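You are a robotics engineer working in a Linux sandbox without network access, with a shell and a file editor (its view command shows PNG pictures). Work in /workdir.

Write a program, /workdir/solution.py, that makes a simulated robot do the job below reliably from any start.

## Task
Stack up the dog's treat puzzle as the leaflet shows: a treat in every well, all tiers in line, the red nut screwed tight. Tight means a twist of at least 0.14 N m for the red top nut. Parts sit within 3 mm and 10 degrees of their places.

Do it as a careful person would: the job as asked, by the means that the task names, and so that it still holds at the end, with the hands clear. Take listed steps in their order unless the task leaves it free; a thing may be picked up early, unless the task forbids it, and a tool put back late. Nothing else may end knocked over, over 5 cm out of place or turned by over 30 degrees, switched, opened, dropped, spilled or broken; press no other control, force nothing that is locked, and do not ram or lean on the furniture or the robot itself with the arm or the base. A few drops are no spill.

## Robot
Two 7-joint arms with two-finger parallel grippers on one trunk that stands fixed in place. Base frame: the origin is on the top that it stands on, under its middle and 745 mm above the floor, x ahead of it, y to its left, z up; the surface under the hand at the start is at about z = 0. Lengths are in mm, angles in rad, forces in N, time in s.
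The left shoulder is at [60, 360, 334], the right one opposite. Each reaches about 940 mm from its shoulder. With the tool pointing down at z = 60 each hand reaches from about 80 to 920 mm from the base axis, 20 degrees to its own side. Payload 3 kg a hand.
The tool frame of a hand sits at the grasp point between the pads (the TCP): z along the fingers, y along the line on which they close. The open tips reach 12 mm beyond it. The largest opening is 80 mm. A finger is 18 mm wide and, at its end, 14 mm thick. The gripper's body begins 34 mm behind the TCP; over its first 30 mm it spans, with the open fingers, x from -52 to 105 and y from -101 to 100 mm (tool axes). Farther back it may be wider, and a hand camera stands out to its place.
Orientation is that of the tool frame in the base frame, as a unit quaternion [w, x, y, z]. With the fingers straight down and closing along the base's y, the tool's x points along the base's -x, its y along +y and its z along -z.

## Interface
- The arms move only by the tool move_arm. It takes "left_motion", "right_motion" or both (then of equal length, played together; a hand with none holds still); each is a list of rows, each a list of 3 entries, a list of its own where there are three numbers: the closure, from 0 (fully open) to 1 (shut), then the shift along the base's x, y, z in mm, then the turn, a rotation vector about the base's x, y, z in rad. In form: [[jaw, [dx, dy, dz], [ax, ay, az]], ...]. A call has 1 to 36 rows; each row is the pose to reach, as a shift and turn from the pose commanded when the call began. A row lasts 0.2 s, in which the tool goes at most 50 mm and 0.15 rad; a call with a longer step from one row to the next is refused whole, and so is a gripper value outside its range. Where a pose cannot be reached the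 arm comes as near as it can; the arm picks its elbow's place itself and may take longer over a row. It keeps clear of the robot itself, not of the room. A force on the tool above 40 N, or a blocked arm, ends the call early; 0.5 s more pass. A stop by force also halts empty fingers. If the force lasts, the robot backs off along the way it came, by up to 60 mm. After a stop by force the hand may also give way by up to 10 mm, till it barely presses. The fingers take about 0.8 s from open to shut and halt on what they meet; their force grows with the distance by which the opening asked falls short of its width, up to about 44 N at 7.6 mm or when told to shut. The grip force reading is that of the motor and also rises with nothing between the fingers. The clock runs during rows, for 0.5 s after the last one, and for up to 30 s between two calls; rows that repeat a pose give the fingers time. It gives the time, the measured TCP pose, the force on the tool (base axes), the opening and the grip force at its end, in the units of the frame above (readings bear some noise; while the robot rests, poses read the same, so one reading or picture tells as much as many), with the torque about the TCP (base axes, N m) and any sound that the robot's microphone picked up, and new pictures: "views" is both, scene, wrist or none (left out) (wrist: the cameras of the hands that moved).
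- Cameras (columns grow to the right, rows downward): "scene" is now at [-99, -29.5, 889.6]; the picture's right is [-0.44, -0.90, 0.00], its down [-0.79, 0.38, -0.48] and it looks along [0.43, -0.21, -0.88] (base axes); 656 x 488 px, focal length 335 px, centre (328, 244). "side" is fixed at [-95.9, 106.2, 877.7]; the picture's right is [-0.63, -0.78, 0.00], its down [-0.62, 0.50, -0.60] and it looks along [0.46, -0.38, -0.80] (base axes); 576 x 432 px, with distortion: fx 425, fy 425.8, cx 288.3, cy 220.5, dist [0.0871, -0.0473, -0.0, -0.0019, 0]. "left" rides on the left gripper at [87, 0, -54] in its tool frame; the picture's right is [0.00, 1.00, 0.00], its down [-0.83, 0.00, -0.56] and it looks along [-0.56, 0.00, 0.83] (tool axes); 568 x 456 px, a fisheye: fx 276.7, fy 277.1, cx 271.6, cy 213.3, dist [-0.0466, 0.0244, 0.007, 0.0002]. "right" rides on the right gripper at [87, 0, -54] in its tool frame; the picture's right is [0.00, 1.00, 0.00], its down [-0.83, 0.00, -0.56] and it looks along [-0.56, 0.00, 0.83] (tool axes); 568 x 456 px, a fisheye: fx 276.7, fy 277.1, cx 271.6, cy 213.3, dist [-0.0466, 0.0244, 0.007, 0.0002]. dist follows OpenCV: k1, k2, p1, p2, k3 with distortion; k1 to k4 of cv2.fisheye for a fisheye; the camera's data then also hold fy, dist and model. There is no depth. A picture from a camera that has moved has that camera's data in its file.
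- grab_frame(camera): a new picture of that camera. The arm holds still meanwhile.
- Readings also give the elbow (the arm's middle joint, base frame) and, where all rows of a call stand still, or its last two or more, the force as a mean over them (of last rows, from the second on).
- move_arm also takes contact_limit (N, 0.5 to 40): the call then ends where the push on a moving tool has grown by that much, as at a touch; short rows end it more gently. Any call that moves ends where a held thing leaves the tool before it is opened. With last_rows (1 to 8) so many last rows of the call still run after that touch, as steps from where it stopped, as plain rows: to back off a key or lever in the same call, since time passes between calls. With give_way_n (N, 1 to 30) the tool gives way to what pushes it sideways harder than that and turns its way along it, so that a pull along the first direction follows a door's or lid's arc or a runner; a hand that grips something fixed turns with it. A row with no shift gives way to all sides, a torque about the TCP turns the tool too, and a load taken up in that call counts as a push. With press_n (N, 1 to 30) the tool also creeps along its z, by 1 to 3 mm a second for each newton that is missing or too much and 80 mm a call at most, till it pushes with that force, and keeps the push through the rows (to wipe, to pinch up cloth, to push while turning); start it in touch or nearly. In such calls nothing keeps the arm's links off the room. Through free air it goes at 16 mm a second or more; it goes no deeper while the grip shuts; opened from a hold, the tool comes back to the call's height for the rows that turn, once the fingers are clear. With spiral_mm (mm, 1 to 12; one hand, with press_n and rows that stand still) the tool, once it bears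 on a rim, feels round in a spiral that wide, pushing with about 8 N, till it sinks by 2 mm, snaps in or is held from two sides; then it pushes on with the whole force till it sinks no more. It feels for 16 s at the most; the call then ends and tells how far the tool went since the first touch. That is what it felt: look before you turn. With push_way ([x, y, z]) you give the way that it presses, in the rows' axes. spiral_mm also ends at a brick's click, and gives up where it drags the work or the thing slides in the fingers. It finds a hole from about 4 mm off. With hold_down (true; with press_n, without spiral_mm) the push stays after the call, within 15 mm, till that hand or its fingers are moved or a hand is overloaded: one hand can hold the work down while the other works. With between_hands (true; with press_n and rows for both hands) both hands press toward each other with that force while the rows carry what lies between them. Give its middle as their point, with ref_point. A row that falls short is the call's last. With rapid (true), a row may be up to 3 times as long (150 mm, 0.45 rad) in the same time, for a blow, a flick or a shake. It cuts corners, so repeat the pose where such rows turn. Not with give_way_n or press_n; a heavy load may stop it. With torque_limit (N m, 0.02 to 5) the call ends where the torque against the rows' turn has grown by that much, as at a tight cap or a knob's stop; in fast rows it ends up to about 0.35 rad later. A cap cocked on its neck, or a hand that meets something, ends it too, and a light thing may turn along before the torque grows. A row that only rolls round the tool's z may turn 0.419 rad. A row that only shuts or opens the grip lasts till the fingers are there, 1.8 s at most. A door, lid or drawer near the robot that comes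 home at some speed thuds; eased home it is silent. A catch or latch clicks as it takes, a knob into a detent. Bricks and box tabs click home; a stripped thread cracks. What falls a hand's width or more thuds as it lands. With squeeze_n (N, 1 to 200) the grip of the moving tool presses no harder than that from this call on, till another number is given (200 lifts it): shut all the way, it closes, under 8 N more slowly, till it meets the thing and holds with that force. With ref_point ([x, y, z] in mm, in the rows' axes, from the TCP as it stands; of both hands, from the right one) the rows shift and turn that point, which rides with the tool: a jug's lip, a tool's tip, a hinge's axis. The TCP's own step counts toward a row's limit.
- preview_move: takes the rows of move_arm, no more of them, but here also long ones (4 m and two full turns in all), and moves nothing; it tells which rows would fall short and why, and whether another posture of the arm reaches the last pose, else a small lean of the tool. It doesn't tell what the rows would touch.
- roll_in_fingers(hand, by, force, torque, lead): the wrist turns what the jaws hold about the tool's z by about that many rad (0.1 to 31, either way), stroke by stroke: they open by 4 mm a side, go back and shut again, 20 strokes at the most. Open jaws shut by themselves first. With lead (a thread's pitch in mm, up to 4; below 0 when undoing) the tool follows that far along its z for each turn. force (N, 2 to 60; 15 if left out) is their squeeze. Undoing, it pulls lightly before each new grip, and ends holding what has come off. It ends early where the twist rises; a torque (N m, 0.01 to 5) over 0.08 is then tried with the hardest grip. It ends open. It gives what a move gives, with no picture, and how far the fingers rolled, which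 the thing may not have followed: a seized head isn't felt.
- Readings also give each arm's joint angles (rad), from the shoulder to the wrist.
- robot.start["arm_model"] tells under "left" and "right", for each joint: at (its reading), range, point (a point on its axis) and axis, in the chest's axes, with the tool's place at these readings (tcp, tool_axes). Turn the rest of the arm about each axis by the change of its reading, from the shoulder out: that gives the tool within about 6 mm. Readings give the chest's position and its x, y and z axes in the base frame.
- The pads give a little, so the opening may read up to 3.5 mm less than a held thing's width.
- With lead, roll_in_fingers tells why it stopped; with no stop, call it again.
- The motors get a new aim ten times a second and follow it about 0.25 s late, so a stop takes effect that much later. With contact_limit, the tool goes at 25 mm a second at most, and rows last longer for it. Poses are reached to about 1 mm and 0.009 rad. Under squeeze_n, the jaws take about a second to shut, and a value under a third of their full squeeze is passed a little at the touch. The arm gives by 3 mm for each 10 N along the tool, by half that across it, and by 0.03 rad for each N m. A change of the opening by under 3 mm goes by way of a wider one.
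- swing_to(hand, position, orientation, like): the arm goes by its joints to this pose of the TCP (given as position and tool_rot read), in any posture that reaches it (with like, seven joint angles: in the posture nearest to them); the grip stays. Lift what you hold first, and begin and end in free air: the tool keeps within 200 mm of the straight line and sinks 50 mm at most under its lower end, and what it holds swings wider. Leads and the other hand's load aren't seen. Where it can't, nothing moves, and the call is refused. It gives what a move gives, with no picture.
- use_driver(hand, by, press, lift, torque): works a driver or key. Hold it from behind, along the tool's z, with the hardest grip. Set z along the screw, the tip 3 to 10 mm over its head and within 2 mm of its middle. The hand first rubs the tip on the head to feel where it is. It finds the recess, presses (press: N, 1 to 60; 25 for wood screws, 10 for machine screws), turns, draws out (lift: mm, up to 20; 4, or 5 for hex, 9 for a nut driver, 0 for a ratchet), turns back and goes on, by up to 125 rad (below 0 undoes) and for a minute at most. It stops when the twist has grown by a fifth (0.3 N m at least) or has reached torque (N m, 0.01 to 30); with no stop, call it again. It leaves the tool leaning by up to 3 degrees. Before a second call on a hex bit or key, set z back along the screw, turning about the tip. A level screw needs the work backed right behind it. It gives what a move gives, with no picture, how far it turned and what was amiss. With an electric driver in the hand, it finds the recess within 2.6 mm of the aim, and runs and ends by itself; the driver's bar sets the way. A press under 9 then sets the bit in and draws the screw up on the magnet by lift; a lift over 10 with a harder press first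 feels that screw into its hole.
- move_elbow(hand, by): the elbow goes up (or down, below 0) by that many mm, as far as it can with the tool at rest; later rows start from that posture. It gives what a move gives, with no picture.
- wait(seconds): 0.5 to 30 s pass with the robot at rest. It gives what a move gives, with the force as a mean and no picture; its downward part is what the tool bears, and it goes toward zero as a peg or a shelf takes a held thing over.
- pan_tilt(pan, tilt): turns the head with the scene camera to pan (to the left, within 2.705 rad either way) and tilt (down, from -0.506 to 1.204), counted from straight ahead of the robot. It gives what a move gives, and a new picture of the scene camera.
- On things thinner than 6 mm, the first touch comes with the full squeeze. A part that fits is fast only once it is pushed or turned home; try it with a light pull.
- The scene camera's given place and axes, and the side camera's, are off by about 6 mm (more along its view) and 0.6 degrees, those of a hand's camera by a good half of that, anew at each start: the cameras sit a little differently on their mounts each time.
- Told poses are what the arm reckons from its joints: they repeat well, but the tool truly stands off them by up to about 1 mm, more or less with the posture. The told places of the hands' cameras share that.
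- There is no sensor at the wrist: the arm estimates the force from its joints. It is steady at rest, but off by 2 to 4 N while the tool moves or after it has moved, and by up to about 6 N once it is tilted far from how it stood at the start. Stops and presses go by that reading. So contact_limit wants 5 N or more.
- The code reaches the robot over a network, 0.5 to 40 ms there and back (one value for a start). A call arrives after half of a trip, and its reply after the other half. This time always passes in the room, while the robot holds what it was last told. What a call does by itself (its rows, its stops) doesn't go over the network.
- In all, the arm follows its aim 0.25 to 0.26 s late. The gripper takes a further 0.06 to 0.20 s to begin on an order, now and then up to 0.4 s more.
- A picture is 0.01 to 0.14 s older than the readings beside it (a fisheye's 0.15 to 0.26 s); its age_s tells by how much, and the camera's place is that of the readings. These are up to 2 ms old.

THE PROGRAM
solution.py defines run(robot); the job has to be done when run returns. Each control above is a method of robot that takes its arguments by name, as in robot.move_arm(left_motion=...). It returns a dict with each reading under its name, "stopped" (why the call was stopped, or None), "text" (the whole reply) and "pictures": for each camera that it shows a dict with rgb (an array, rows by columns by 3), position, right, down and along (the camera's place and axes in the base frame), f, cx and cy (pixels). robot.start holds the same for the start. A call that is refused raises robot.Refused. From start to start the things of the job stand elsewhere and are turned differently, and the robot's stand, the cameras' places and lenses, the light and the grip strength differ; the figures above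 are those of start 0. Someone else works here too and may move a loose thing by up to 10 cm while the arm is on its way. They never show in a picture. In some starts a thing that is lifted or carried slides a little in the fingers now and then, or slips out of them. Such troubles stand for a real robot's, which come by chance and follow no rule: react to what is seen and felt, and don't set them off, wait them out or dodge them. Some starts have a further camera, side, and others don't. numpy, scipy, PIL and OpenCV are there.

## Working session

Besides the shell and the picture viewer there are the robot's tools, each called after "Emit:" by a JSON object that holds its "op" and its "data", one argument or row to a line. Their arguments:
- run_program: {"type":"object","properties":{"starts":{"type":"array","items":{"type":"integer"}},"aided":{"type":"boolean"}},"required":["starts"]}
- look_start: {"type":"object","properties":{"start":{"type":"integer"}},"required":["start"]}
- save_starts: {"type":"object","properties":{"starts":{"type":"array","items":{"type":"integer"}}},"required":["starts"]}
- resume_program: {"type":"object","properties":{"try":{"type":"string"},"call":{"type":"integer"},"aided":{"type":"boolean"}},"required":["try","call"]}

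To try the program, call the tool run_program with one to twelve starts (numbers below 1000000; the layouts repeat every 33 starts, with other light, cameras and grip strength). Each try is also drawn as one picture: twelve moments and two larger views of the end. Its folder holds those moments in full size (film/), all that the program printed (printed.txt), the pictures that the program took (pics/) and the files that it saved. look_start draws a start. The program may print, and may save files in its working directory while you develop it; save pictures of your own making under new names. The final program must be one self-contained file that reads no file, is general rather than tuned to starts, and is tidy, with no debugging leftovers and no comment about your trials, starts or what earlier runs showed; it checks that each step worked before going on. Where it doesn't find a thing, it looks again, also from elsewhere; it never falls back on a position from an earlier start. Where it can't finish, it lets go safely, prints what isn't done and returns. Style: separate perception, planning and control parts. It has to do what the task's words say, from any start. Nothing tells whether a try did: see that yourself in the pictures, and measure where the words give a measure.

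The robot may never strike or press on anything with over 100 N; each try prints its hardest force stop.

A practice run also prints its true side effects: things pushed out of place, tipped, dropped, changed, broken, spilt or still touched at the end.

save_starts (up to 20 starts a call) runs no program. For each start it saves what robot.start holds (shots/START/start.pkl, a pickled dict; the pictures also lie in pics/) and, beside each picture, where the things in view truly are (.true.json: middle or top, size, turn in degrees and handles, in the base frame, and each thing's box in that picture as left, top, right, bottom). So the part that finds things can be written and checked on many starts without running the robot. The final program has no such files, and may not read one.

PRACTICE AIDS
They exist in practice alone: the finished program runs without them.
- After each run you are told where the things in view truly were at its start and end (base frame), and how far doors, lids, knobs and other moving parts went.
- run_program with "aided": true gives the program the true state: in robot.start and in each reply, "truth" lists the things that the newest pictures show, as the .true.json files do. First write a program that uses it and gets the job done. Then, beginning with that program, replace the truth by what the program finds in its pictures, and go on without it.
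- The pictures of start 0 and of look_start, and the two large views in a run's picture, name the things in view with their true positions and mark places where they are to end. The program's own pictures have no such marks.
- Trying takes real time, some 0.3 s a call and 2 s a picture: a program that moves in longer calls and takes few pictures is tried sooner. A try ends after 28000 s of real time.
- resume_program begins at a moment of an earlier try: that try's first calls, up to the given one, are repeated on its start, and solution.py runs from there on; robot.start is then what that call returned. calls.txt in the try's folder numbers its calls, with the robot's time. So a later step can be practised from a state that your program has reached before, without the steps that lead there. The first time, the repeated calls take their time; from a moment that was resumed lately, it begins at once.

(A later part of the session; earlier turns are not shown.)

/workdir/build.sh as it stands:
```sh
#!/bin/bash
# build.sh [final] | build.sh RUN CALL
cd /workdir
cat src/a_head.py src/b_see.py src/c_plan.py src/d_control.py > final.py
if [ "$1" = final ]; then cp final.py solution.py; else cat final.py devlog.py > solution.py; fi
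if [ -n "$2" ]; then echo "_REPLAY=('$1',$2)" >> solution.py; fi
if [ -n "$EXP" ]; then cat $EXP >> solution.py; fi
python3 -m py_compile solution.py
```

```bash
cd /workdir && cat src/a_head.py src/d_control.py
```

```text
"""Stacks the dog's treat puzzle on its base and screws the red nut tight.

Lengths are in mm and angles in rad. A pose is a 4 x 4 matrix, in the robot's base frame unless
it says otherwise. The file has four parts: the things, perception, planning and control.
"""
import copy
from collections import deque
from dataclasses import dataclass, field
from functools import cache
from itertools import islice, product

import cv2
import numpy as np
from scipy.ndimage import gaussian_filter1d, maximum_filter
from scipy.spatial.distance import cdist
from scipy.spatial.transform import Rotation

HANDS = ("left", "right")
UP = np.array([0.0, 0.0, 1.0])
CAMERA_PLACE, CAMERA_AXIS = np.array([87.0, 0, -54]), np.array([-0.56, 0, 0.83])  # in the tool's frame


# ======================================================================================
# Geometry and the things of the job
# ======================================================================================

def frame(rotation=None, position=(0, 0, 0)):
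    pose = np.eye(4)
    if rotation is not None:
        pose[:3, :3] = rotation
    pose[:3, 3] = position
    return pose


def shift(x=0.0, y=0.0, z=0.0):
    return frame(None, (x, y, z))


def turn(vector):
    return Rotation.from_rotvec(vector).as_matrix()


def turn_between(start, end):
    """The rotation vector, in base axes, that takes one pose's axes to another's."""
    return Rotation.from_matrix(end[:3, :3] @ start[:3, :3].T).as_rotvec()


def about_z(angle):
    c, s, o = np.cos(angle), np.sin(angle), np.zeros(np.shape(angle))
    return np.stack([c, -s, o, s, c, o, o, o, o + 1], -1).reshape(np.shape(angle) + (3, 3))


def about_y(angle):
    c, s, o = np.cos(angle), np.sin(angle), np.zeros(np.shape(angle))
    return np.stack([c, o, s, o, o + 1, o, -s, o, c], -1).reshape(np.shape(angle) + (3, 3))


def level(x, y, z, yaw=0.0):
    return frame(about_z(yaw), (x, y, z))


def raised(pose, by):
    return shift(z=by) @ pose


def at_height(pose, z):
    return raised(pose, z - pose[2, 3])


def inverse(pose):
    return frame(pose[:3, :3].T, -pose[:3, :3].T @ pose[:3, 3])


def carry(pose, points):
    return np.asarray(points, float) @ pose[:3, :3].T + pose[:3, 3]


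def unit(vectors):
    return vectors / np.maximum(np.linalg.norm(vectors, axis=-1, keepdims=True), 1e-9)


def yaw_of(pose):
    return np.arctan2(pose[1, 0], pose[0, 0])


def tilt_of(pose):
    return np.arccos(np.clip(pose[2, 2], -1, 1))


def slope_of(pose):
    """The tilt, whichever face is up."""
    return min(tilt_of(pose), np.pi - tilt_of(pose))


def turned_over(pose):
    return pose @ np.diag([1.0, -1.0, -1.0, 1.0])


def apart(one, other):
    """The level distance between two poses."""
    return np.linalg.norm(one[:2, 3] - other[:2, 3])


def wrap(angle, period=2 * np.pi):
    return (angle + period / 2) % period - period / 2


@dataclass(frozen=True)
class Prism:
    """A slab with round corners, centred on its frame and long along x; a disc if half is 0."""
    half: float  # of the straight stretch along x
    radius: float
    height: float
    openings: tuple = ()  # (x, radius) of the wells and holes in its top
    half_across: float = 0.0
    bevels: tuple = ((0, 0), (0, 0))  # (inset, height) at its foot and at its top
    underside: tuple = ()  # the openings in it

    def profile(self):
        """(inset, z) of each rim, from the foot up."""
        (foot_inset, foot), (top_inset, top) = self.bevels
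        end = self.height / 2
        return [*dict.fromkeys([(foot_inset, -end), (0, foot - end), (0, end - top), (top_inset, end)])]

    def outline(self, spacing):
        """Points round the outline at z = 0, and their outward normals."""
        count = 2 * max(4, round(np.pi * self.radius / spacing / 2))
        angles = (np.arange(count) + 0.5) * np.pi / count - np.pi / 2
        normals = [np.stack([np.cos(angles), np.sin(angles), 0 * angles], 1)]
        points = [normals[0] * self.radius + np.sign(normals[0]) * (self.half, self.half_across, 0)]
        for axis, half, beside in ((0, self.half, self.half_across), (1, self.half_across, self.half)):
            count = int(2 * half / spacing)
            along = half * (1 - (2 * np.arange(count) + 1) / max(count, 1))
            normals.append(np.tile(np.eye(3)[1 - axis], (count, 1)))
            points.append(np.outer(along, np.eye(3)[axis]) + normals[-1] * (beside + self.radius))
        points, normals = np.vstack(points), np.vstack(normals)
        return np.vstack([points, -points]), np.vstack([normals, -normals])

    def rims(self, spacing=6.0):
        points = self.outline(spacing)[0]
        return np.vstack([points + UP * self.height / 2, points - UP * self.height / 2])

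    def outside(self, points):
        """How far points in its frame lie outside the outline, seen along z."""
        x, y = np.abs(points[..., 0]) - self.half, np.abs(points[..., 1]) - self.half_across
        return np.hypot(np.maximum(x, 0), np.maximum(y, 0)) + np.minimum(np.maximum(x, y), 0) - self.radius

    def skin(self, spacing=6.0):
        """Points on the rims, round the waist and over both faces."""
        xs = np.arange(-self.half - self.radius, self.half + self.radius, spacing * 1.5)
        grid = np.array([(x, y, 0.0) for x in xs for y in xs])
        face = grid[self.outside(grid) < -2]
        lift = UP * self.height / 2
        return np.vstack([self.rims(spacing), self.outline(spacing)[0], face + lift, face - lift])


WELL_X, WELL_RADIUS, WELL_DEPTH, HOLE_RADIUS = 53.0, 18.0, 18.0, 6.5
WELLS = ((-WELL_X, WELL_RADIUS), (WELL_X, WELL_RADIUS))
HOLE = ((0, HOLE_RADIUS),)
TREAT = Prism(0, 11.9, 15, bevels=((1.5, 1.5), (1.5, 1.5)))
TIER = Prism(53, 27, 22, WELLS + HOLE, underside=HOLE)
COVER = Prism(53, 27, 14, HOLE, underside=HOLE)
NUT = Prism(0, 17.3, 22.5, bevels=((2.5, 3), (3.8, 5.2)), underside=((0, 4.3),))
NUT_PITCH = 1.25

# The base's frame lies in the middle of its underside.
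PLATE = Prism(40, 60, 10)
BOSS = Prism(53, 27, 24, WELLS)
POST = Prism(0, 6, 79)
STUD = Prism(0, 4, 14)
BOSS_TOP = PLATE.height + BOSS.height
POST_TOP = BOSS_TOP + POST.height + STUD.height
BASE = ((PLATE, shift(z=PLATE.height / 2)),
        (BOSS, shift(z=BOSS_TOP - BOSS.height / 2)),
        (POST, shift(z=BOSS_TOP + POST.height / 2)),
        (STUD, shift(z=POST_TOP - STUD.height / 2)))

# The board's frame lies in the middle of its top.
BOARD = Prism(310, 0, 10, half_across=155)

# The leaflet's frame lies in the middle of its lower edge, with y toward its back.
LEAFLET_WIDTH, LEAFLET_LEAN, LEAFLET_HEIGHT, LEAFLET_DEPTH = 420.0, 136.0, 265.0, 193.0
SHEET = Prism(LEAFLET_WIDTH / 2, 0, 1, half_across=np.hypot(LEAFLET_LEAN, LEAFLET_HEIGHT) / 2)
SHEET_PLACE = frame(turn((np.arctan2(LEAFLET_HEIGHT, LEAFLET_LEAN), 0, 0)),
                    (0, LEAFLET_LEAN / 2, LEAFLET_HEIGHT / 2))

SHAPES = {"treat": TREAT, "teal": TIER, "orange": TIER, "purple": TIER, "yellow": COVER, "red": NUT}
TITLES = {"treat": "treat", "teal": "teal tier", "orange": "orange tier", "purple": "purple tier",
          "yellow": "yellow cover", "red": "red nut"}


@dataclass(eq=False)
class Part:
    kind: str
    pose: np.ndarray
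    seated: bool = False
    views: list = field(default_factory=list)  # the pictures that show it as it lies now

    @property
    def shape(self):
        return SHAPES[self.kind]

    @property
    def foot(self):
        return carry(self.pose, self.shape.rims())[:, 2].min()


@dataclass
class Load:
    """A part between the fingers."""
    hand: str
    part: Part
    in_hand: np.ndarray  # its pose in the tool's frame
    square: bool  # whether it sits true enough to be seated
    sightings: list = field(default_factory=list)  # its pose in the tool's frame, by each picture so far


@dataclass(frozen=True)
class Step:
    """One picture of the leaflet: a kind of part, and its middle in the base's frame."""
    kind: str
    x: float
    z: float


def leaflet_steps():
    steps, top = [], BOSS_TOP
    for kind in ("teal", "orange", "purple", "yellow"):
        steps += [Step("treat", x, top - WELL_DEPTH + TREAT.height / 2) for x in (-WELL_X, WELL_X)]
        steps.append(Step(kind, 0.0, top + SHAPES[kind].height / 2))
        top += SHAPES[kind].height
    return steps + [Step("red", 0.0, top + NUT.height / 2)]


@dataclass
class World:
    """What is known of the things on the table."""
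    board: np.ndarray
    base: np.ndarray
    leaflet: np.ndarray
    parts: list = field(default_factory=list)
    load: Load = None

    def lacking(self, kind):
        """How many parts of a kind are not accounted for."""
        known = self.parts + ([self.load.part] if self.load else [])
        return sum(step.kind == kind for step in leaflet_steps()) - sum(part.kind == kind for part in known)

    def off_board(self, points):
        """How far points lie outside the board's outline; below 0 over it."""
        return BOARD.outside(carry(inverse(self.board), points))

    def ground(self, points, margin=0.0):
        return np.where(self.off_board(points) < margin, BOARD.height, 0.0)

    def support(self, points):
        """The height at which a small part would rest: on the ground, the base, a slab or in a well."""
        heights = self.ground(points)
        for shape, pose in self.solids():
            if shape.half:
                local = carry(inverse(pose), points)
                off_well = np.hypot(np.abs(local[..., 0]) - WELL_X, local[..., 1])
                top = pose[2, 3] + shape.height / 2 - WELL_DEPTH * (off_well < 12) * (shape in (TIER, BOSS))
                heights = np.maximum(heights, top * (shape.outside(local) < 0))
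        return heights

    def top_slab(self):
        """The uppermost tier or cover on the base, or None."""
        slabs = [part for part in self.parts if part.seated and part.shape.half]
        return max(slabs, key=lambda part: part.pose[2, 3], default=None)

    def twist(self):
        """How far the uppermost slab is out of line with the base."""
        slab = self.top_slab()
        return wrap(yaw_of(slab.pose) - yaw_of(self.base), np.pi) if slab else 0.0

    def seat(self, step):
        return self.base @ level(0, 0, step.z, self.twist() if step.x else 0.0) @ shift(step.x)

    def move_base(self, pose):
        for part in self.parts:
            if part.seated:
                part.pose = pose @ inverse(self.base) @ part.pose
        self.base = pose

    def solids(self):
        """(prism, pose) of the base's pieces and of the parts."""
        return [(shape, self.base @ place) for shape, place in BASE] + [(part.shape, part.pose) for part in self.parts]

    def post(self):
        return self.solids()[2:4]

    def occluders(self, part, eye):
        """The solids beside a part that may hide it from an eye, or be taken for it."""
        rims = carry(part.pose, part.shape.rims(12))
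        rays = rims + unit(eye - rims) * np.arange(6, 150, 6)[:, None, None]
        found = []
        for shape, pose in self.solids():
            local = carry(inverse(pose), rays)
            between = ((shape.outside(local) < 3) & (np.abs(local[..., 2]) < shape.height / 2)).any()
            confusing = (shape is TREAT or not part.shape.half) and pose[2, 3] + shape.height / 2 > rims[:, 2].min() + 3
            if (between or confusing) and shape.outside(carry(inverse(pose), part.pose[:3, 3])) > 0:
                found.append((shape, pose))
        return found

    def off_base(self, part):
        """How far a part's middle lies outside the base's outline."""
        return PLATE.outside(carry(inverse(self.base), part.pose[:3, 3]))

    def loose(self, kind=None):
        return [part for part in self.parts if not part.seated and kind in (None, part.kind)]


FINGER_REACH = 12.0
FULL_OPENING = 80.0
HAND_BOXES = np.array([  # lowest and highest corner, in the tool's frame
    [(-24, -102, -108), (24, 102, -34)],  # body
    [(-56, -17, -85), (-24, 17, -47)],  # plug
    [(68, -16, -90), (106, 16, -48)],  # camera
    [(24, -12, -110), (70, 12, -78)],  # its stalk
    [(-44, -44, -170), (44, 44, -104)],  # wrist
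    [(-28, -100, -160), (28, 100, -104)],  # its handle and cable
], float)
BOX_CORNERS = np.array([(i, j, k) for i in (0, 1) for j in (0, 1) for k in (0, 1)])


def hand_boxes(opening):
    side = opening / 2
    fingers = [[(-9, side, -6), (9, side + 14.5, FINGER_REACH)],
               [(-11, side, -34), (11, side + 26, -6)]]
    mirrored = [[(low[0], -high[1], low[2]), (high[0], -low[1], high[2])] for low, high in fingers]
    return np.concatenate([fingers, mirrored, HAND_BOXES])


def box_corners(boxes):
    return np.stack([boxes[:, BOX_CORNERS[:, i], i] for i in range(3)], -1)


# ======================================================================================
# Control
# ======================================================================================

class Setback(Exception):
    """A step went wrong in a way that another try may mend."""


class DeadEnd(Exception):
    """The job cannot be taken any further."""


class Hands:
    """The robot's controls and readings, in terms of poses."""
    ROW_TIME = 0.2

    def __init__(self, robot):
        self.robot, self.readings = robot, dict(robot.start)
        self.cameras = {name: Camera() for name in ("scene", *HANDS)}
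        self.jaws = dict.fromkeys(HANDS, 0.0)

    def call(self, control, **arguments):
        reply = getattr(self.robot, control)(**arguments)
        self.readings.update(reply)
        return reply

    def tool(self, hand):
        w, x, y, z = self.readings[f"{hand}_tool_rot"]
        return frame(Rotation.from_quat((x, y, z, w)).as_matrix(), self.readings[f"{hand}_position"])

    def posture(self, hand):
        return np.array(self.readings[f"{hand}_joint angles"])

    def opening(self, hand):
        return self.readings[f"{hand}_opening"]

    def play(self, hand, steps, **options):
        """Plays rows of (shift, turn). Returns whether they ran to their end."""
        rows = [[self.jaws[hand], list(map(float, way)), list(map(float, turning))] for way, turning in steps]
        return not self.call("move_arm", **{f"{hand}_motion": rows}, **options)["stopped"]

    def move(self, hand, goal, speed=120.0, **options):
        """Goes straight to a pose. Returns whether it got there."""
        start = self.tool(hand)
        way, turning = (goal - start)[:3, 3], turn_between(start, goal)
        count = int(min(max(np.linalg.norm(way) / (speed * self.ROW_TIME), np.linalg.norm(turning) / 0.12), 35)) + 1
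        self.play(hand, [(way * k / count, turning * k / count) for k in range(1, count + 1)], **options)
        return np.linalg.norm((goal - self.tool(hand))[:3, 3]) < 3.5

    def stand(self, hand, rows=1, **options):
        return self.play(hand, [(np.zeros(3), np.zeros(3))] * rows, **options)

    def open(self, hand, opening):
        self.jaws[hand] = float(max(0.0, 1 - opening / FULL_OPENING))
        self.stand(hand)

    def shut(self, hand, squeeze):
< truncated lines 396-614 >
...    self.search(doubted.kind, doubted.pose)
        if not world.loose(step.kind) and not self.search(step.kind, world.base):
            raise DeadEnd(f"no {TITLES[step.kind]} is to be seen")
        parts = world.loose(step.kind)
        pick = planner.pick(step, self.busy)
        if pick is None:
            for part in parts:
                stroke = planner.drag(part, self.busy)
                if stroke:
                    self.drag(part, stroke)
                    return
            pick = planner.clearing_pick(parts, self.busy)
        if pick is None:
            self.strike_off(parts[0])
            planner.banned.clear()
            self.mends += 1
            raise (DeadEnd if self.mends > self.MENDS else Setback)(f"the {TITLES[step.kind]} cannot be gripped")
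        self.take(pick)

    def strike_off(self, part):
        """Forgets where a part is, so that it will be looked for."""
        if part in self.world.parts:
            self.world.parts.remove(part)
        self.placed, self.doubted = None, part

    def take(self, pick):
        """Grips a part and lifts it, unless a close look calls for another plan."""
        hands, world, part, grip, hand = self.hands, self.world, pick.part, pick.grip, pick.reach.hand
        self.travel(hand, pick.reach.posture)
        hands.open(hand, grip.opening)
        views, lacking = [], world.lacking(part.kind)
        for distance, options in ((24.0, {}), (0.0, {"contact_limit": self.TOUCH})):
            before, top, view = part.pose, pick.reach.poses[0], hands.picture(hand)
            follow_parts(world, view, part)
            views += sights_of(world, part, [view])
            pinpoint(part, views)
            if part not in world.parts or not self.planner.adjust(pick, before):
                hands.move(hand, top)
                if world.lacking(part.kind) > lacking or part in world.parts and tilt_of(part.pose) > 0.05:
                    self.planner.banned.append((hand, grip.tool))
                    self.doubted = part
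                return
            if not hands.move(hand, grip.off(distance), **options):
                hands.move(hand, top)
                self.planner.banned.append((hand, grip.tool))
                raise Setback(f"the hand could not get down to the {TITLES[part.kind]}")
        in_hand = grip.in_hand.copy()
        in_hand[[0, 2], 3] = (inverse(hands.tool(hand)) @ part.pose)[[0, 2], 3]
        self.grip(Load(hand, part, in_hand, pick.to_seat))
        hands.move(hand, pick.reach.poses[0])
        self.check_hold()

    def grip(self, load):
        self.hands.shut(load.hand, HANDLING[load.part.shape].squeeze)
        self.world.parts.remove(load.part)
        self.world.load, self.placed, load.part.seated, load.part.views = load, None, False, []

    def check_hold(self):
        """A load that has slipped out over its seat is looked for there first."""
        hands, load = self.hands, self.world.load
        if abs(hands.opening(load.hand) + 1 - 2 * load.part.shape.radius) < 4:
            return
        load.square = False
        hands.call("wait", seconds=1.5)
        if hands.opening(load.hand) > 9:
            return
        load.part.pose, self.world.load = hands.tool(load.hand) @ load.in_hand, None
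        hands.open(load.hand, 30)
        step = self.steps[0]
        if load.part.kind == step.kind and apart(load.part.pose, self.world.seat(step)) < 25:
            self.note_placed(load, step)
        else:
            self.strike_off(load.part)
        raise Setback(f"the {TITLES[load.part.kind]} is not between the fingers")

    def stroke(self, stroke, force, look):
        """Draws the fingertips along with a light push, once a look has told how to shift the touch.
        Returns whether they felt something under them."""
        hands, hand = self.hands, stroke.reach.hand
        self.travel(hand, stroke.reach.posture)
        hands.open(hand, stroke.opening)
        touch = look(hands.picture(hand)) @ stroke.reach.poses[-1]
        hands.move(hand, raised(touch, 5))
        hands.move(hand, raised(touch, -6), speed=8, contact_limit=5)
        felt = hands.tool(hand)[2, 3] > touch[2, 3] - 4
        if felt:
            push = {"press_n": force, "push_way": [0, 0, -1]}
            hands.stand(hand, 4, **push)
            hands.move(hand, shift(*stroke.way) @ hands.tool(hand), speed=5 + np.linalg.norm(stroke.way) / 3, **push)
        hands.move(hand, raised(hands.tool(hand), HOVER))
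        return felt

    def drag(self, part, stroke):
        """Draws a part out of a place where it cannot be gripped."""
        def look(view):
            before = part.pose
            follow_parts(self.world, view, part)
            if part not in self.world.parts or apart(before, part.pose) > 10:
                raise Setback(f"the {TITLES[part.kind]} is not where it was")
            return shift(*(part.pose - before)[:3, 3])

        self.stroke(stroke, 8 if part.shape.half else 4, look)
        part.pose, part.views = shift(*stroke.way) @ part.pose, []
        follow_parts(self.world, self.hands.picture(stroke.reach.hand), part)

    # ---- laying down ----

    def let_go(self):
        load, self.world.load = self.world.load, None
        self.hands.open(load.hand, 2 * load.part.shape.radius + 10)
        return load

    def lay_down(self, step=None):
        """Puts the load on a free spot of the board, from which a step can be done if one is given."""
        hands, load, hand, part = self.hands, self.world.load, self.world.load.hand, self.world.load.part
        self.look_with_load()
        reach = step and step.kind == part.kind and self.planner.laying(hand, part, load.in_hand, step)
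        reach = reach or self.planner.laying(hand, part, load.in_hand)
        if reach is None:
            self.planner.banned.clear()
            raise Setback(f"there is no room to lay down the {TITLES[part.kind]}")
        self.travel(hand, reach.posture)
        follow_parts(self.world, self.look_with_load())
        if not self.planner.still_free(reach, load):
            return
        touch, *arc = reach.poses[1:]
        hands.move(hand, raised(touch, 12))
        hands.move(hand, touch, contact_limit=6)
        for pose in arc:
            hands.move(hand, pose, speed=40, squeeze_n=self.SLACK_GRIP)
        self.check_hold()
        held = hands.tool(hand) @ self.let_go().in_hand
        part.pose = level(*held[:2, 3], BOARD.height + part.shape.height / 2, yaw_of(held))
        self.world.parts.append(part)
        if tilt_of(held) > 0.5:
            self.doubted = part
        hands.move(hand, raised(reach.poses[-1], 45))

    def set_down_here(self):
        """The last resort: lowers the load onto whatever is under it."""
        hand = self.world.load.hand
        top = self.hands.tool(hand)
        self.hands.move(hand, at_height(top, FINGER_REACH + 2), contact_limit=6)
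        self.let_go()
        self.hands.move(hand, top)

    # ---- placing ----

    def way_to_seat(self, load, step, near=None):
        reach = self.planner.placing(load.hand, load.part, step, load.in_hand, near) if load.square else None
        if reach is None:
            load.square = False
            raise Setback(f"the {TITLES[step.kind]} needs another grip")
        return reach

    def note_placed(self, load, step):
        load.part.pose, load.part.seated, load.square = self.world.seat(step), True, True
        self.world.parts.append(load.part)
        self.placed = load

    def seat(self, step):
        """Brings the load to its place on the stack."""
        hands, world, load, hand = self.hands, self.world, self.world.load, self.world.load.hand
        reach = self.way_to_seat(load, step)
        self.travel(hand, self.planner.lookout(reach, load.part) if load.part.shape.half else reach.posture)
        before, view = world.base, self.look_with_load()
        if not follow_stack(world, [view]):
            self.planner.banned.append((hand, reach.poses[0]))
            raise Setback("the stack is not to be seen")
        if apart(before, world.base) > 15:
            return
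        top, tool = self.way_to_seat(load, step, near=reach.poses[0]).poses
        if load.part.shape is TREAT:
            self.fill_well(step, tool, view)
            return
        hands.move(hand, top)
        self.check_hold()
        self.put_on_post(step, top, tool)

    def fill_well(self, step, tool, view):
        hands, world, load, hand = self.hands, self.world, self.world.load, self.world.load.hand
        hands.move(hand, raised(tool, 16))
        well = fit_well([view.without(world.post()) for view in (view, self.look_with_load())], world.seat(step))
        tool = self.way_to_seat(load, step, near=tool).poses[-1]
        tool = shift(*(well - tool @ load.in_hand)[:2, 3]) @ tool
        hands.move(hand, raised(tool, 10))
        inside = hands.move(hand, tool, contact_limit=7)
        self.check_hold()
        if inside:
            self.note_placed(self.let_go(), step)
        hands.move(hand, raised(tool, HOVER))
        if not inside:
            load.square = False
            raise Setback("the treat did not go into its well")

    def put_on_post(self, step, top, tool):
        hands, load, hand = self.hands, self.world.load, self.world.load.hand
        try:
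            if load.part.shape is NUT:
                self.screw_on(hand, tool)
            else:
                self.slide_down(step, tool)
            self.note_placed(self.let_go(), step)
        finally:
            hands.move(hand, at_height(hands.tool(hand), max(top[2, 3] + 20, tool[2, 3] + 70)))

    def slide_down(self, step, tool):
        """Slides a tier or the cover down the post. Where it catches, it pivots between the pads:
        the hand then feels for the hole, and turns it level and into line again."""
        hands, load, hand = self.hands, self.world.load, self.world.load.hand
        for _ in range(4):
            hands.move(hand, at_height(hands.tool(hand), tool[2, 3] - 1.5), contact_limit=14)
            self.check_hold()
            if hands.tool(hand)[2, 3] < tool[2, 3] + 2.5:
                return
            hands.stand(hand, 3, press_n=8, spiral_mm=5)
            self.look_with_load()
            tool = self.way_to_seat(load, step, near=tool).poses[-1]
            off_seat = ((hands.tool(hand) - tool) @ load.in_hand)[:3, 3]
            hands.move(hand, shift(*off_seat + UP) @ tool)
        load.square = False
        raise Setback(f"the {TITLES[load.part.kind]} did not slide down the post")

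    def screw_on(self, hand, tool):
        """Sets the nut on the stud and turns it till the twist has twice risen to its mark."""
        hands = self.hands
        hands.move(hand, at_height(hands.tool(hand), tool[2, 3]), contact_limit=7)
        hands.stand(hand, 3, press_n=6, spiral_mm=4)
        self.check_hold()
        stops = 0
        for _ in range(12):
            reply = hands.call("roll_in_fingers", hand=hand, by=6.0, force=15, torque=self.TIGHT, lead=NUT_PITCH)
            rose = "torque" in (reply["stopped"] or "")
            stops = stops + 1 if rose and (not stops or reply["fingers rolled"] < 1.5) else int(rose)
            self.tight = stops == 2
            if self.tight or reply["stopped"] and not rose:
                return
            hands.move(hand, at_height(hands.tool(hand), tool[2, 3] + 1))

    # ---- checking ----

    def may_mend(self, flaw):
        """Whether a flaw is worth another try. If not, it is noted, and the job goes on."""
        self.mends += 1
        if self.mends > self.MENDS:
            self.flaws.append(flaw)
        return self.mends <= self.MENDS

    def check_treat(self, step):
        """Whether the treat lies flat in the middle of its well. If not, makes a move to mend that."""
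        world, part = self.world, self.placed.part
        for views in self.sights(part.pose):
            follow_stack(world, views)
            well = fit_well(views, world.seat(step))
            found = fit_treat_in_well(views, well)
            if found is not None and (apart(found, well) < 0.8 * self.CENTRED or len(views) > 1):
                break
        if found is not None and apart(found, well) < self.CENTRED:
            return True
        if found is None:
            body = examine(world, "treat", well, views)
            if body.quality > 0.4 and tilt_of(body.pose) > 1:
                part.pose, part.views, part.seated, self.placed = body.pose, views, False, None
                raise Setback("the treat stands on its side in the well")
        if not self.may_mend("a treat does not lie flat in the middle of its well"):
            return True
        stroke = self.planner.nudge(well, well if found is None else found, self.busy)
        felt = stroke is None or self.stroke(stroke, 4, lambda view: fit_well([view], well) @ inverse(well))
        if not felt and found is None:
            self.strike_off(part)
            raise Setback("the treat is not in its well")
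        return False

    def check_on_post(self, step):
        """Whether a slab or the nut sits as it should. If not, makes a move to mend that."""
        hands, world, load, part, seat = self.hands, self.world, self.placed, self.placed.part, self.world.seat(step)
        for views in self.sights(seat):
            found = fit_on_post(part.kind, views, seat)
            if found is not None:
                top_up = marks_agree(part.shape, found, views) >= 0 or part.shape is NUT and self.tight
                fast = abs(turn_between(seat, found)[2]) < self.IN_LINE if part.shape.half else self.tight
                if top_up and fast and found[2, 3] < seat[2, 3] + self.DOWN:
                    part.pose = at_height(found, seat[2, 3])
                    return True
        if found is None:
            self.strike_off(part)
            raise Setback(f"the {TITLES[part.kind]} is not on the post")
        if not self.may_mend(f"the {TITLES[part.kind]} does not sit as it should"):
            return True
        reach = self.way_to_seat(load, step)
        top, tool = reach.poses
        amiss = found @ inverse(seat)
        self.travel(load.hand, reach.posture)
        hands.open(load.hand, 2 * part.shape.radius + 20)
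        hands.move(load.hand, amiss @ top)
        if not hands.move(load.hand, amiss @ tool, contact_limit=self.TOUCH):
            hands.move(load.hand, amiss @ top)
            raise Setback(f"the hand could not get down to the {TITLES[part.kind]}")
        self.grip(load)
        hands.move(load.hand, at_height(tool, hands.tool(load.hand)[2, 3]))
        if top_up:
            self.put_on_post(step, top, tool)
        else:
            load.in_hand, load.square = turned_over(load.in_hand), False
            hands.move(load.hand, top)
        return False


def run(robot):
    job = Job(robot)
    try:
        job.work()
    except Exception as trouble:
        print(f"Giving up: {trouble}")
    job.finish()
```

```bash
cd /workdir && sed -n 55,285p src/d_control.py
```

```text
    def open(self, hand, opening):
        self.jaws[hand] = float(max(0.0, 1 - opening / FULL_OPENING))
        self.stand(hand)

    def shut(self, hand, squeeze):
        self.jaws[hand] = 1.0
        self.stand(hand, 2, squeeze_n=squeeze)

    def swing(self, hand, tool, posture):
        x, y, z, w = Rotation.from_matrix(tool[:3, :3]).as_quat().tolist()
        reply = self.call("swing_to", hand=hand, position=tool[:3, 3].tolist(), orientation=[w, x, y, z],
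                          like=posture.tolist())
        return not reply["stopped"]

    def picture(self, hand):
        self.call("wait", seconds=0.5)
        picture = self.call("grab_frame", camera=hand)["pictures"][hand]
        return View(picture, self.cameras[hand], self.tool(hand), self.opening(hand))

    def head_pictures(self):
        """The head camera's first picture, then others from a sweep of the head."""
        yield View(self.robot.start["pictures"]["scene"], self.cameras["scene"])
        for pan, tilt in ((-0.5, 1.0), (0.0, 1.0), (-1.0, 1.0), (0.5, 1.0), (1.0, 1.0)):
            yield View(self.call("pan_tilt", pan=pan, tilt=tilt)["pictures"]["scene"], self.cameras["scene"])


class Job:
    """Works through the leaflet, and checks each step before the next."""
    TRIES, MENDS = 30, 4
    TOUCH, SLACK_GRIP = 9.0, 8.0  # N
    TIGHT = 0.22  # N m
    CENTRED, IN_LINE, DOWN = 1.9, np.radians(1.2), 4.5
    OVERVIEWS = {"right": ((230, -20), (110, -170), (40, 0)), "left": ((-40, -120), (-10, 20), (-230, -20))}

    def __init__(self, robot):
        self.hands, self.setbacks = Hands(robot), (Setback, robot.Refused)
        self.world = self.planner = None
        self.busy = "left"
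        self.steps, self.flaws = leaflet_steps(), []
        self.placed = None  # the load that was let go at its seat and is yet to be checked
        self.doubted = None  # the part that does not lie as was thought, and is yet to be looked for
        self.mends, self.tight = 0, False

    def work(self):
        self.survey()
        while self.steps:
            self.placed, self.mends = None, 0
            self.planner.banned.clear()
            self.persist(self.advance, self.steps[0])
            self.steps.pop(0)

    def persist(self, action, *arguments):
        """Repeats an action till it tells that it is done."""
        for _ in range(self.TRIES):
            try:
                if action(*arguments):
                    return
            except self.setbacks as setback:
                print(f"Trying again: {setback}")
        raise DeadEnd("no try succeeded")

    def advance(self, step):
        """Makes one move toward a step. Returns whether the step is done."""
        load = self.world.load
        if self.placed:
            return self.check_treat(step) if step.kind == "treat" else self.check_on_post(step)
        if load is None:
            self.fetch(step)
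        elif load.part.kind == step.kind and load.square:
            self.seat(step)
        else:
            self.lay_down(step)
        return False

    def finish(self):
        """Lays down what is still held, takes the hands away, and tells what is left to do."""
        try:
            if self.planner:
                self.persist(self.clear_away)
        except DeadEnd:
            print("The hands could not be taken away.")
            if self.world.load:
                self.set_down_here()
        undone = self.flaws + [f"the {TITLES[step.kind]} is not in its place" for step in self.steps]
        print("Not done: " + "; ".join(undone) if undone else "The puzzle is stacked and its nut is tight.")

    def clear_away(self):
        if self.world.load:
            self.lay_down()
            return False
        for hand in (self.busy, other_hand(self.busy)):
            self.park(hand)
        return True

    # ---- getting about ----

    def park(self, hand):
        if np.abs(self.hands.posture(hand) - PARKED[hand]).max() > 0.25:
            self.swing(hand, PARKED[hand])

    def travel(self, hand, posture):
        self.park(other_hand(hand))
        self.busy = hand
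        self.swing(hand, posture)

    def swing(self, hand, goal):
        hands, planner, load = self.hands, self.planner, self.world.load
        arm, idle, boxes = planner.arms[hand], hands.posture(other_hand(hand)), hand_boxes(hands.opening(hand))
        if load and load.hand == hand:
            boxes = np.vstack([boxes, load_boxes(load.part.shape, load.in_hand)])
        obstacles, route, refused = planner.obstacles(hand, idle=idle, swinging=True), [], []
        for _ in range(12):
            start = hands.posture(hand)
            if not route or route[0][0] and not planner.swing_is_free(arm, start, route[0][1], boxes, obstacles, 10):
                route = planner.route(hand, start, goal, boxes, idle, refused)
            if route is None:
                break
            swinging, posture = route.pop(0)
            tool = arm.chain(posture)[0]
            try:
                arrived = hands.swing(hand, tool, posture) if swinging else hands.move(hand, tool, speed=180)
            except hands.robot.Refused:
                route, refused = [], refused + [(start, posture)]
                continue
            if load:
                self.check_hold()
            if not arrived:
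                break
            if not route:
                return
        planner.banned.append((hand, arm.chain(goal)[0]))
        raise Setback(f"the {hand} arm finds no way to its goal")

    # ---- looking ----

    def look_at(self, hand, point, distance, sides, pitches=STEEP_VIEWS):
        """A picture of a point from another side than those used so far; a list of one view or none."""
        for _ in range(3):
            reach = self.planner.viewpoint(hand, point, distance, sides, pitches)
            if reach is None:
                break
            try:
                self.travel(hand, reach.posture)
            except Setback:
                continue
            sides.append(yaw_of(reach.poses[0]) + np.pi)
            return [self.hands.picture(hand)]
        return []

    def look_with_either(self, *how):
        return self.look_at(self.busy, *how) or self.look_at(other_hand(self.busy), *how)

    def survey(self):
        for head_view in self.hands.head_pictures():
            world = find_stage(head_view)
            if world is None:
                continue
            self.world, self.planner = world, Planner(self.hands.robot.start, world)
            views = []
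            for hand, spots in self.OVERVIEWS.items():
                sides = []
                for x, y in spots:
                    views += self.look_at(hand, carry(world.board, (x, y, 0)), 310, sides)
                sides = []
                for _ in range(2):
                    views += self.look_at(hand, world.base[:3, 3] + UP * BOSS_TOP, 215, sides, SLANT_VIEWS)
            if settle_stage(world, views):
                find_parts(world, views)
                return
        raise DeadEnd("the board with the puzzle's base was not found")

    def search(self, kind, near):
        """Looks over the table, outward from a pose. Returns whether one more part of a kind turned up."""
        world, lacking = self.world, self.world.lacking(kind)
        spots = [world.board @ shift(x, y) for x in (-300, -100, 100, 300) for y in (-170, 60)]
        spots = [at_height(near, BOARD.height)] + sorted(spots, key=lambda spot: apart(spot, near))
        sides, views = deque(maxlen=2), deque(maxlen=4)
        for spot in spots * 2:
            for view in self.look_with_either(spot[:3, 3], 260, sides):
                views.append(view)
                follow_parts(world, view)
                find_parts(world, views)
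            if world.lacking(kind) < lacking:
                self.study(world.loose(kind)[-1])
            if world.lacking(kind) < lacking:
                return True
        return False

    def study(self, part):
        """Finds a part anew in pictures from three sides, which tell how it lies if it has tumbled."""
        sides, views = [], part.views[:1]
        for pitches in (STEEP_VIEWS, SLANT_VIEWS, SLANT_VIEWS):
            views += self.look_with_either(part.pose[:3, 3], 200, sides, pitches)
        self.world.parts.remove(part)
        find_parts(self.world, views)

    def sights(self, seat):
        """Ever more pictures of a place on the stack: from where the hand is, then from other sides."""
        views, sides = [], [yaw_of(self.hands.tool(self.busy)) + np.pi]
        for _ in range(3):
            if views:
                new = self.look_at(self.busy, seat[:3, 3], 170, sides, (0, 17))
            else:
                new = [self.hands.picture(self.busy)]
            views += [view.without(self.world.post()) for view in new]
            yield views

    def look_with_load(self):
        """Refits the load from a new picture, which is returned with the load masked out."""
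        load = self.world.load
        view = self.hands.picture(load.hand)
        self.check_hold()
        follow_load(load, view)
        return view.without([(load.part.shape, view.tool @ load.in_hand)])

    # ---- picking ----

    def fetch(self, step):
        """Takes up a part for a step, or does what has to be done before that."""
        world, planner, doubted, self.doubted = self.world, self.planner, self.doubted, None
        if doubted in world.parts:
            self.study(doubted)
        if doubted and world.lacking(doubted.kind):
            self.search(doubted.kind, doubted.pose)
        if not world.loose(step.kind) and not self.search(step.kind, world.base):
            raise DeadEnd(f"no {TITLES[step.kind]} is to be seen")
        parts = world.loose(step.kind)
        pick = planner.pick(step, self.busy)
        if pick is None:
            for part in parts:
                stroke = planner.drag(part, self.busy)
```

```bash
cd /workdir && EXP=exp2.py ./build.sh && cat exp2.py && cat z9.py z6.py && ls runs
```

```text
def _EXP(r):
    key=round(r.start['right_position'][0]); G=globals()
    which=_KEYS.get(key,'full'); print('experiment',which)
    S=leaflet_steps(); I=Job.__init__; dice=np.random.default_rng(key)
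    f=lambda v:'['+' '.join(f'{x:.0f}' for x in v)+']'
    def steps(l):
        def init(s,robot): I(s,robot); s.steps=l
        Job.__init__=init
    def truth(name):
        return [(x['centre'],x['tilt'],x['yaw']) for x in r.truth if name in x['name']][:1]
    def slip(j):
        h=j.world.load.hand; j.hands.open(h,j.hands.opening(h)+12); j.hands.stand(h,3); j.hands.shut(h,20); print('   (slip injected)',len(r.log)); j.check_hold()
    def tumble(j,pitch,roll,height):
        load=j.world.load; h=load.hand; P=j.planner
        spot=P.laying(h,load.part,load.in_hand).poses[-1]@load.in_hand
        boxes=np.vstack([hand_boxes(70),load_boxes(load.part.shape,load.in_hand)]); ob=P.obstacles(h,swinging=True)
        for up in (0,20,40,70):
            c=[(0,frame(tool_axes(y,np.radians(pitch))@turn((np.radians(roll),0,0)),(*spot[:2,3],height+up))) for y in YAWS]
            re=cheapest(c,lambda t:P.reach(h,[t],boxes,ob,least=8))
            if re: break
        top=raised(re.poses[0],70); j.travel(h,P.arms[h].nearest(top,re.posture)); j.hands.move(h,re.poses[0],contact_limit=8)
        j.hands.open(h,80); j.hands.stand(h,5); j.hands.move(h,top); j.world.load=None
        load.part.pose=spot; return spot
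    if which.startswith('only'):
        steps([Step(which[5:],0.0,S[2].z)])
    if which.startswith('fake') or which.startswith('blind'):
        kind=which.split()[1]; steps([S[12] if kind=='red' else Step(kind,0.0,34+SHAPES[kind].height/2)]); M=G['marks_agree']; st=[0]
        def marks(shape,pose,views):
            v=M(shape,pose,views); t=truth(kind)
            if t and t[0][1]>150 and not st[0]: st[0]=1; print('   truly inverted at',len(r.log))
            if t and which[0]=='b' and st[0]==1 and t[0][0][2]>40 and not JOB[0].world.load: st[0]=2
            mine=shape is SHAPES[kind] and t and np.linalg.norm(pose[:2,3]-t[0][0][:2])<40
            return -v if mine and st[0]<=(which[0]=='b') else v
        G['marks_agree']=marks; JOB=[]; W=Job.work
        Job.work=lambda j:(JOB.append(j),W(j))
    L=Job.lay_down
    def lay(j,*a):
        k=j.world.load.part.kind; n=len(r.log); t=np.degrees(tilt_of(j.world.load.part.pose)); L(j,*a); print(f'{n}-{len(r.log)} laid {k} (was {t:.0f})')
    Job.lay_down=lay; U=Job.study
    def study(j,part):
        U(j,part); p=j.world.loose(part.kind)[-1:]; print(len(r.log),'studied',part.kind,[(f(x.pose[:3,3]),round(np.degrees(tilt_of(x.pose)))) for x in p],'true',truth(part.kind) if part.kind!='treat' else '')
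    Job.study=study
    if which=='drop':
        steps(S[:2]); n=[]; F=Job.fill_well
        def fill(s,step,tool,view):
            k=len(s.steps)
            if k not in n:
                n.append(k); s.hands.move(s.busy,shift(*{2:(9,5,12),1:(0,16,30)}[k])@tool); slip(s)
            F(s,step,tool,view)
        Job.fill_well=fill
    if which=='middrop':
        steps([S[2],S[5],S[8],S[11],S[12]]); n=[]; F=Job.seat
        def seat(s,step):
            if step.kind not in n:
                n.append(step.kind); h=s.world.load.hand; re=s.way_to_seat(s.world.load,step); a=s.hands.tool(h); b=re.poses[0]
                s.travel(h,re.posture); d=unit((a-b)[:3,3]*(1,1,0))*dice.uniform(35,100)
                s.hands.move(h,shift(*d)@b); slip(s)
            F(s,step)
        Job.seat=seat
    if which.startswith('tumble'):
        def work(j):
            j.survey()
            for kind,pitch,roll,height in {'tumble1':[('red',85,0,75),('red',85,0,75),('red',85,0,75),('red',85,0,75)],
                    'tumble2':[('teal',125,0,100),('orange',0,70,110),('yellow',125,0,100),('purple',0,75,110)]}[which]:
                try:
                    for _ in range(5):
                        if not j.world.loose(kind): j.search(kind,j.world.base)
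                        if not j.world.loose(kind): break
                        j.take(j.planner.any_pick(j.world.loose(kind)[0],j.busy))
                        if j.world.load: break
                    if not j.world.load: print('no',kind); continue
                    part=j.world.load.part; spot=tumble(j,pitch,roll,height); sides=[]; a=len(r.log); V=[]
                    for d in (240,200,170): V+=j.look_at(j.busy,spot[:3,3],d,sides)
                    find_parts(j.world,V); print(kind,a,len(r.log),truth(kind),[(f(p.pose[:3,3]),f(p.pose[:3,2]*100)) for p in j.world.loose(kind)])
                except (Setback,AttributeError) as e: print('!!',kind,e)
            j.steps=[]
        Job.work=work
_KEYS={}
import pickle,numpy as np,glob,sys
from scipy.spatial.transform import Rotation as R
tot=0;caught=0
for d in sorted(sum((glob.glob(f'runs/{a}_*/log.pkl') for a in sys.argv[1:]),[])):
    L=pickle.load(open(d,'rb')); i=0; last=-99; groups=[]
    for i,(n,k,o) in enumerate(L):
        if k.get('contact_limit')==14:
            if i-last>7: groups.append([])
            groups[-1].append(i); last=i
    for g in groups:
        tot+=1
        k,o=L[g[0]][1:]; h=[x[:-7] for x in k if 'motion' in x][0]
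        def info(i):
            o=L[i][2]; p=np.array(o[h+'_position']); T=[t for t in o.get('truth') or [] if ('tier' in t['name'] or 'cover' in t['name'])]
            B=[t for t in o.get('truth') or [] if 'base' in t['name']]
            t=min(T,key=lambda t:np.linalg.norm(t['centre']-p+[0,0,8])) if T else None
            return p,t,B[0] if B else None
        p,t,b=info(g[0]-1)
        if len(g)>1:
            caught+=1
            print(d[5:-8],g[0],h[0],t and t['name'][:6],'lever',t and round(np.linalg.norm((t['centre']-p)[:2])),'off',t and b and np.subtract(t['centre'],b['centre'])[:2],'tilt',t and t['tilt'],'->',[(round(info(i)[1]['centre'][2]),info(i)[1]['tilt']) for i in g if info(i)[1]], b and b['centre'][:2], info(g[-1]+3)[2] and info(g[-1]+3)[2]['centre'])
print(tot,caught)
import pickle,numpy as np,glob,sys
np.set_printoptions(precision=2,suppress=True,linewidth=220)
rows=[]
for d in sorted(glob.glob('runs/02[5-9]_*/log.pkl')+glob.glob('runs/03*_*/log.pkl')):
    L=pickle.load(open(d,'rb')); st=dict(L[0][2]); prev=None
    for i,(n,k,o) in enumerate(L[1:],1):
        if n=='swing_to':
            h=k['hand']; q0=np.array(st[h+'_joint angles']); like=np.array(k['like'])
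            rows.append(dict(run=d[5:-8],i=i,h=h,q0=q0,like=like,p0=np.array(st[h+'_position']),p1=np.array(k['position']),other=np.array(st[('left' if h=='right' else 'right')+'_joint angles']),
               ref=isinstance(o,tuple),q1=None if isinstance(o,tuple) else np.array(o[h+'_joint angles']),dt=None if isinstance(o,tuple) else o['clock']-st['clock'],prev=prev,
               stop=None if isinstance(o,tuple) else o['stopped'],op=st[h+'_opening'],f=st[h+'_gripper_force'],text=o[1] if isinstance(o,tuple) else o['text'],rot=k['orientation']))
        if isinstance(o,dict): st.update(o)
        prev=n
pickle.dump(rows,open('swings.pkl','wb'))
print(len(rows),sum(r['ref'] for r in rows),sum(bool(r['stop']) for r in rows))
ok=[r for r in rows if not r['ref'] and not r['stop']]
e=np.array([np.abs(r['q1']-r['like']).max() for r in ok]); print('end posture vs like',np.percentile(e,[50,90,99,100]))
import collections
print(collections.Counter(l[:60] for r in ok for l in r['text'].split('\n') if not any(l.startswith(x) for x in('left_','right_','clock','chest','head'))).most_common(8))
for r in rows:
    if r['stop']: print(r['run'],r['i'],r['stop'][:80],r['q0'],r['like'],r['q1'],r['p0'],r['p1'])
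002_start1
004_start0
005_start0
006_start0
007_start0
008_start0
009_start0
010_start0
011_start0
012_start0
013_start26
013_start5
014_start1
014_start16
014_start20
014_start21
014_start22
014_start29
014_start3
014_start32
014_start6
014_start9
015_start1
015_start11
015_start4
015_start7
016_start4
017_start4
018_start4
019_start10
019_start11
019_start31
019_start4
020_start19
020_start31
020_start4
020_start7
021_start1
021_start3
021_start4
021_start5
022_start13
022_start14
022_start15
022_start18
022_start2
022_start31
022_start7
022_start8
023_start1
023_start13
023_start19
023_start3
023_start4
023_start5
023_start6
023_start8
024_start0
024_start12
024_start16
024_start20
024_start21
024_start23
024_start25
024_start9
025_start0
025_start2
025_start4
025_start7
026_start12
026_start3
026_start34
026_start38
026_start49
026_start53
026_start6
026_start9
027_start29
028_start50
028_start54
028_start55
028_start56
028_start57
028_start58
028_start59
028_start60
028_start61
028_start62
028_start63
028_start65
029_start100
029_start66
029_start69
029_start72
029_start74
029_start75
029_start78
029_start80
029_start83
029_start90
029_start97
029_start99
030_start75
030_start78
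```

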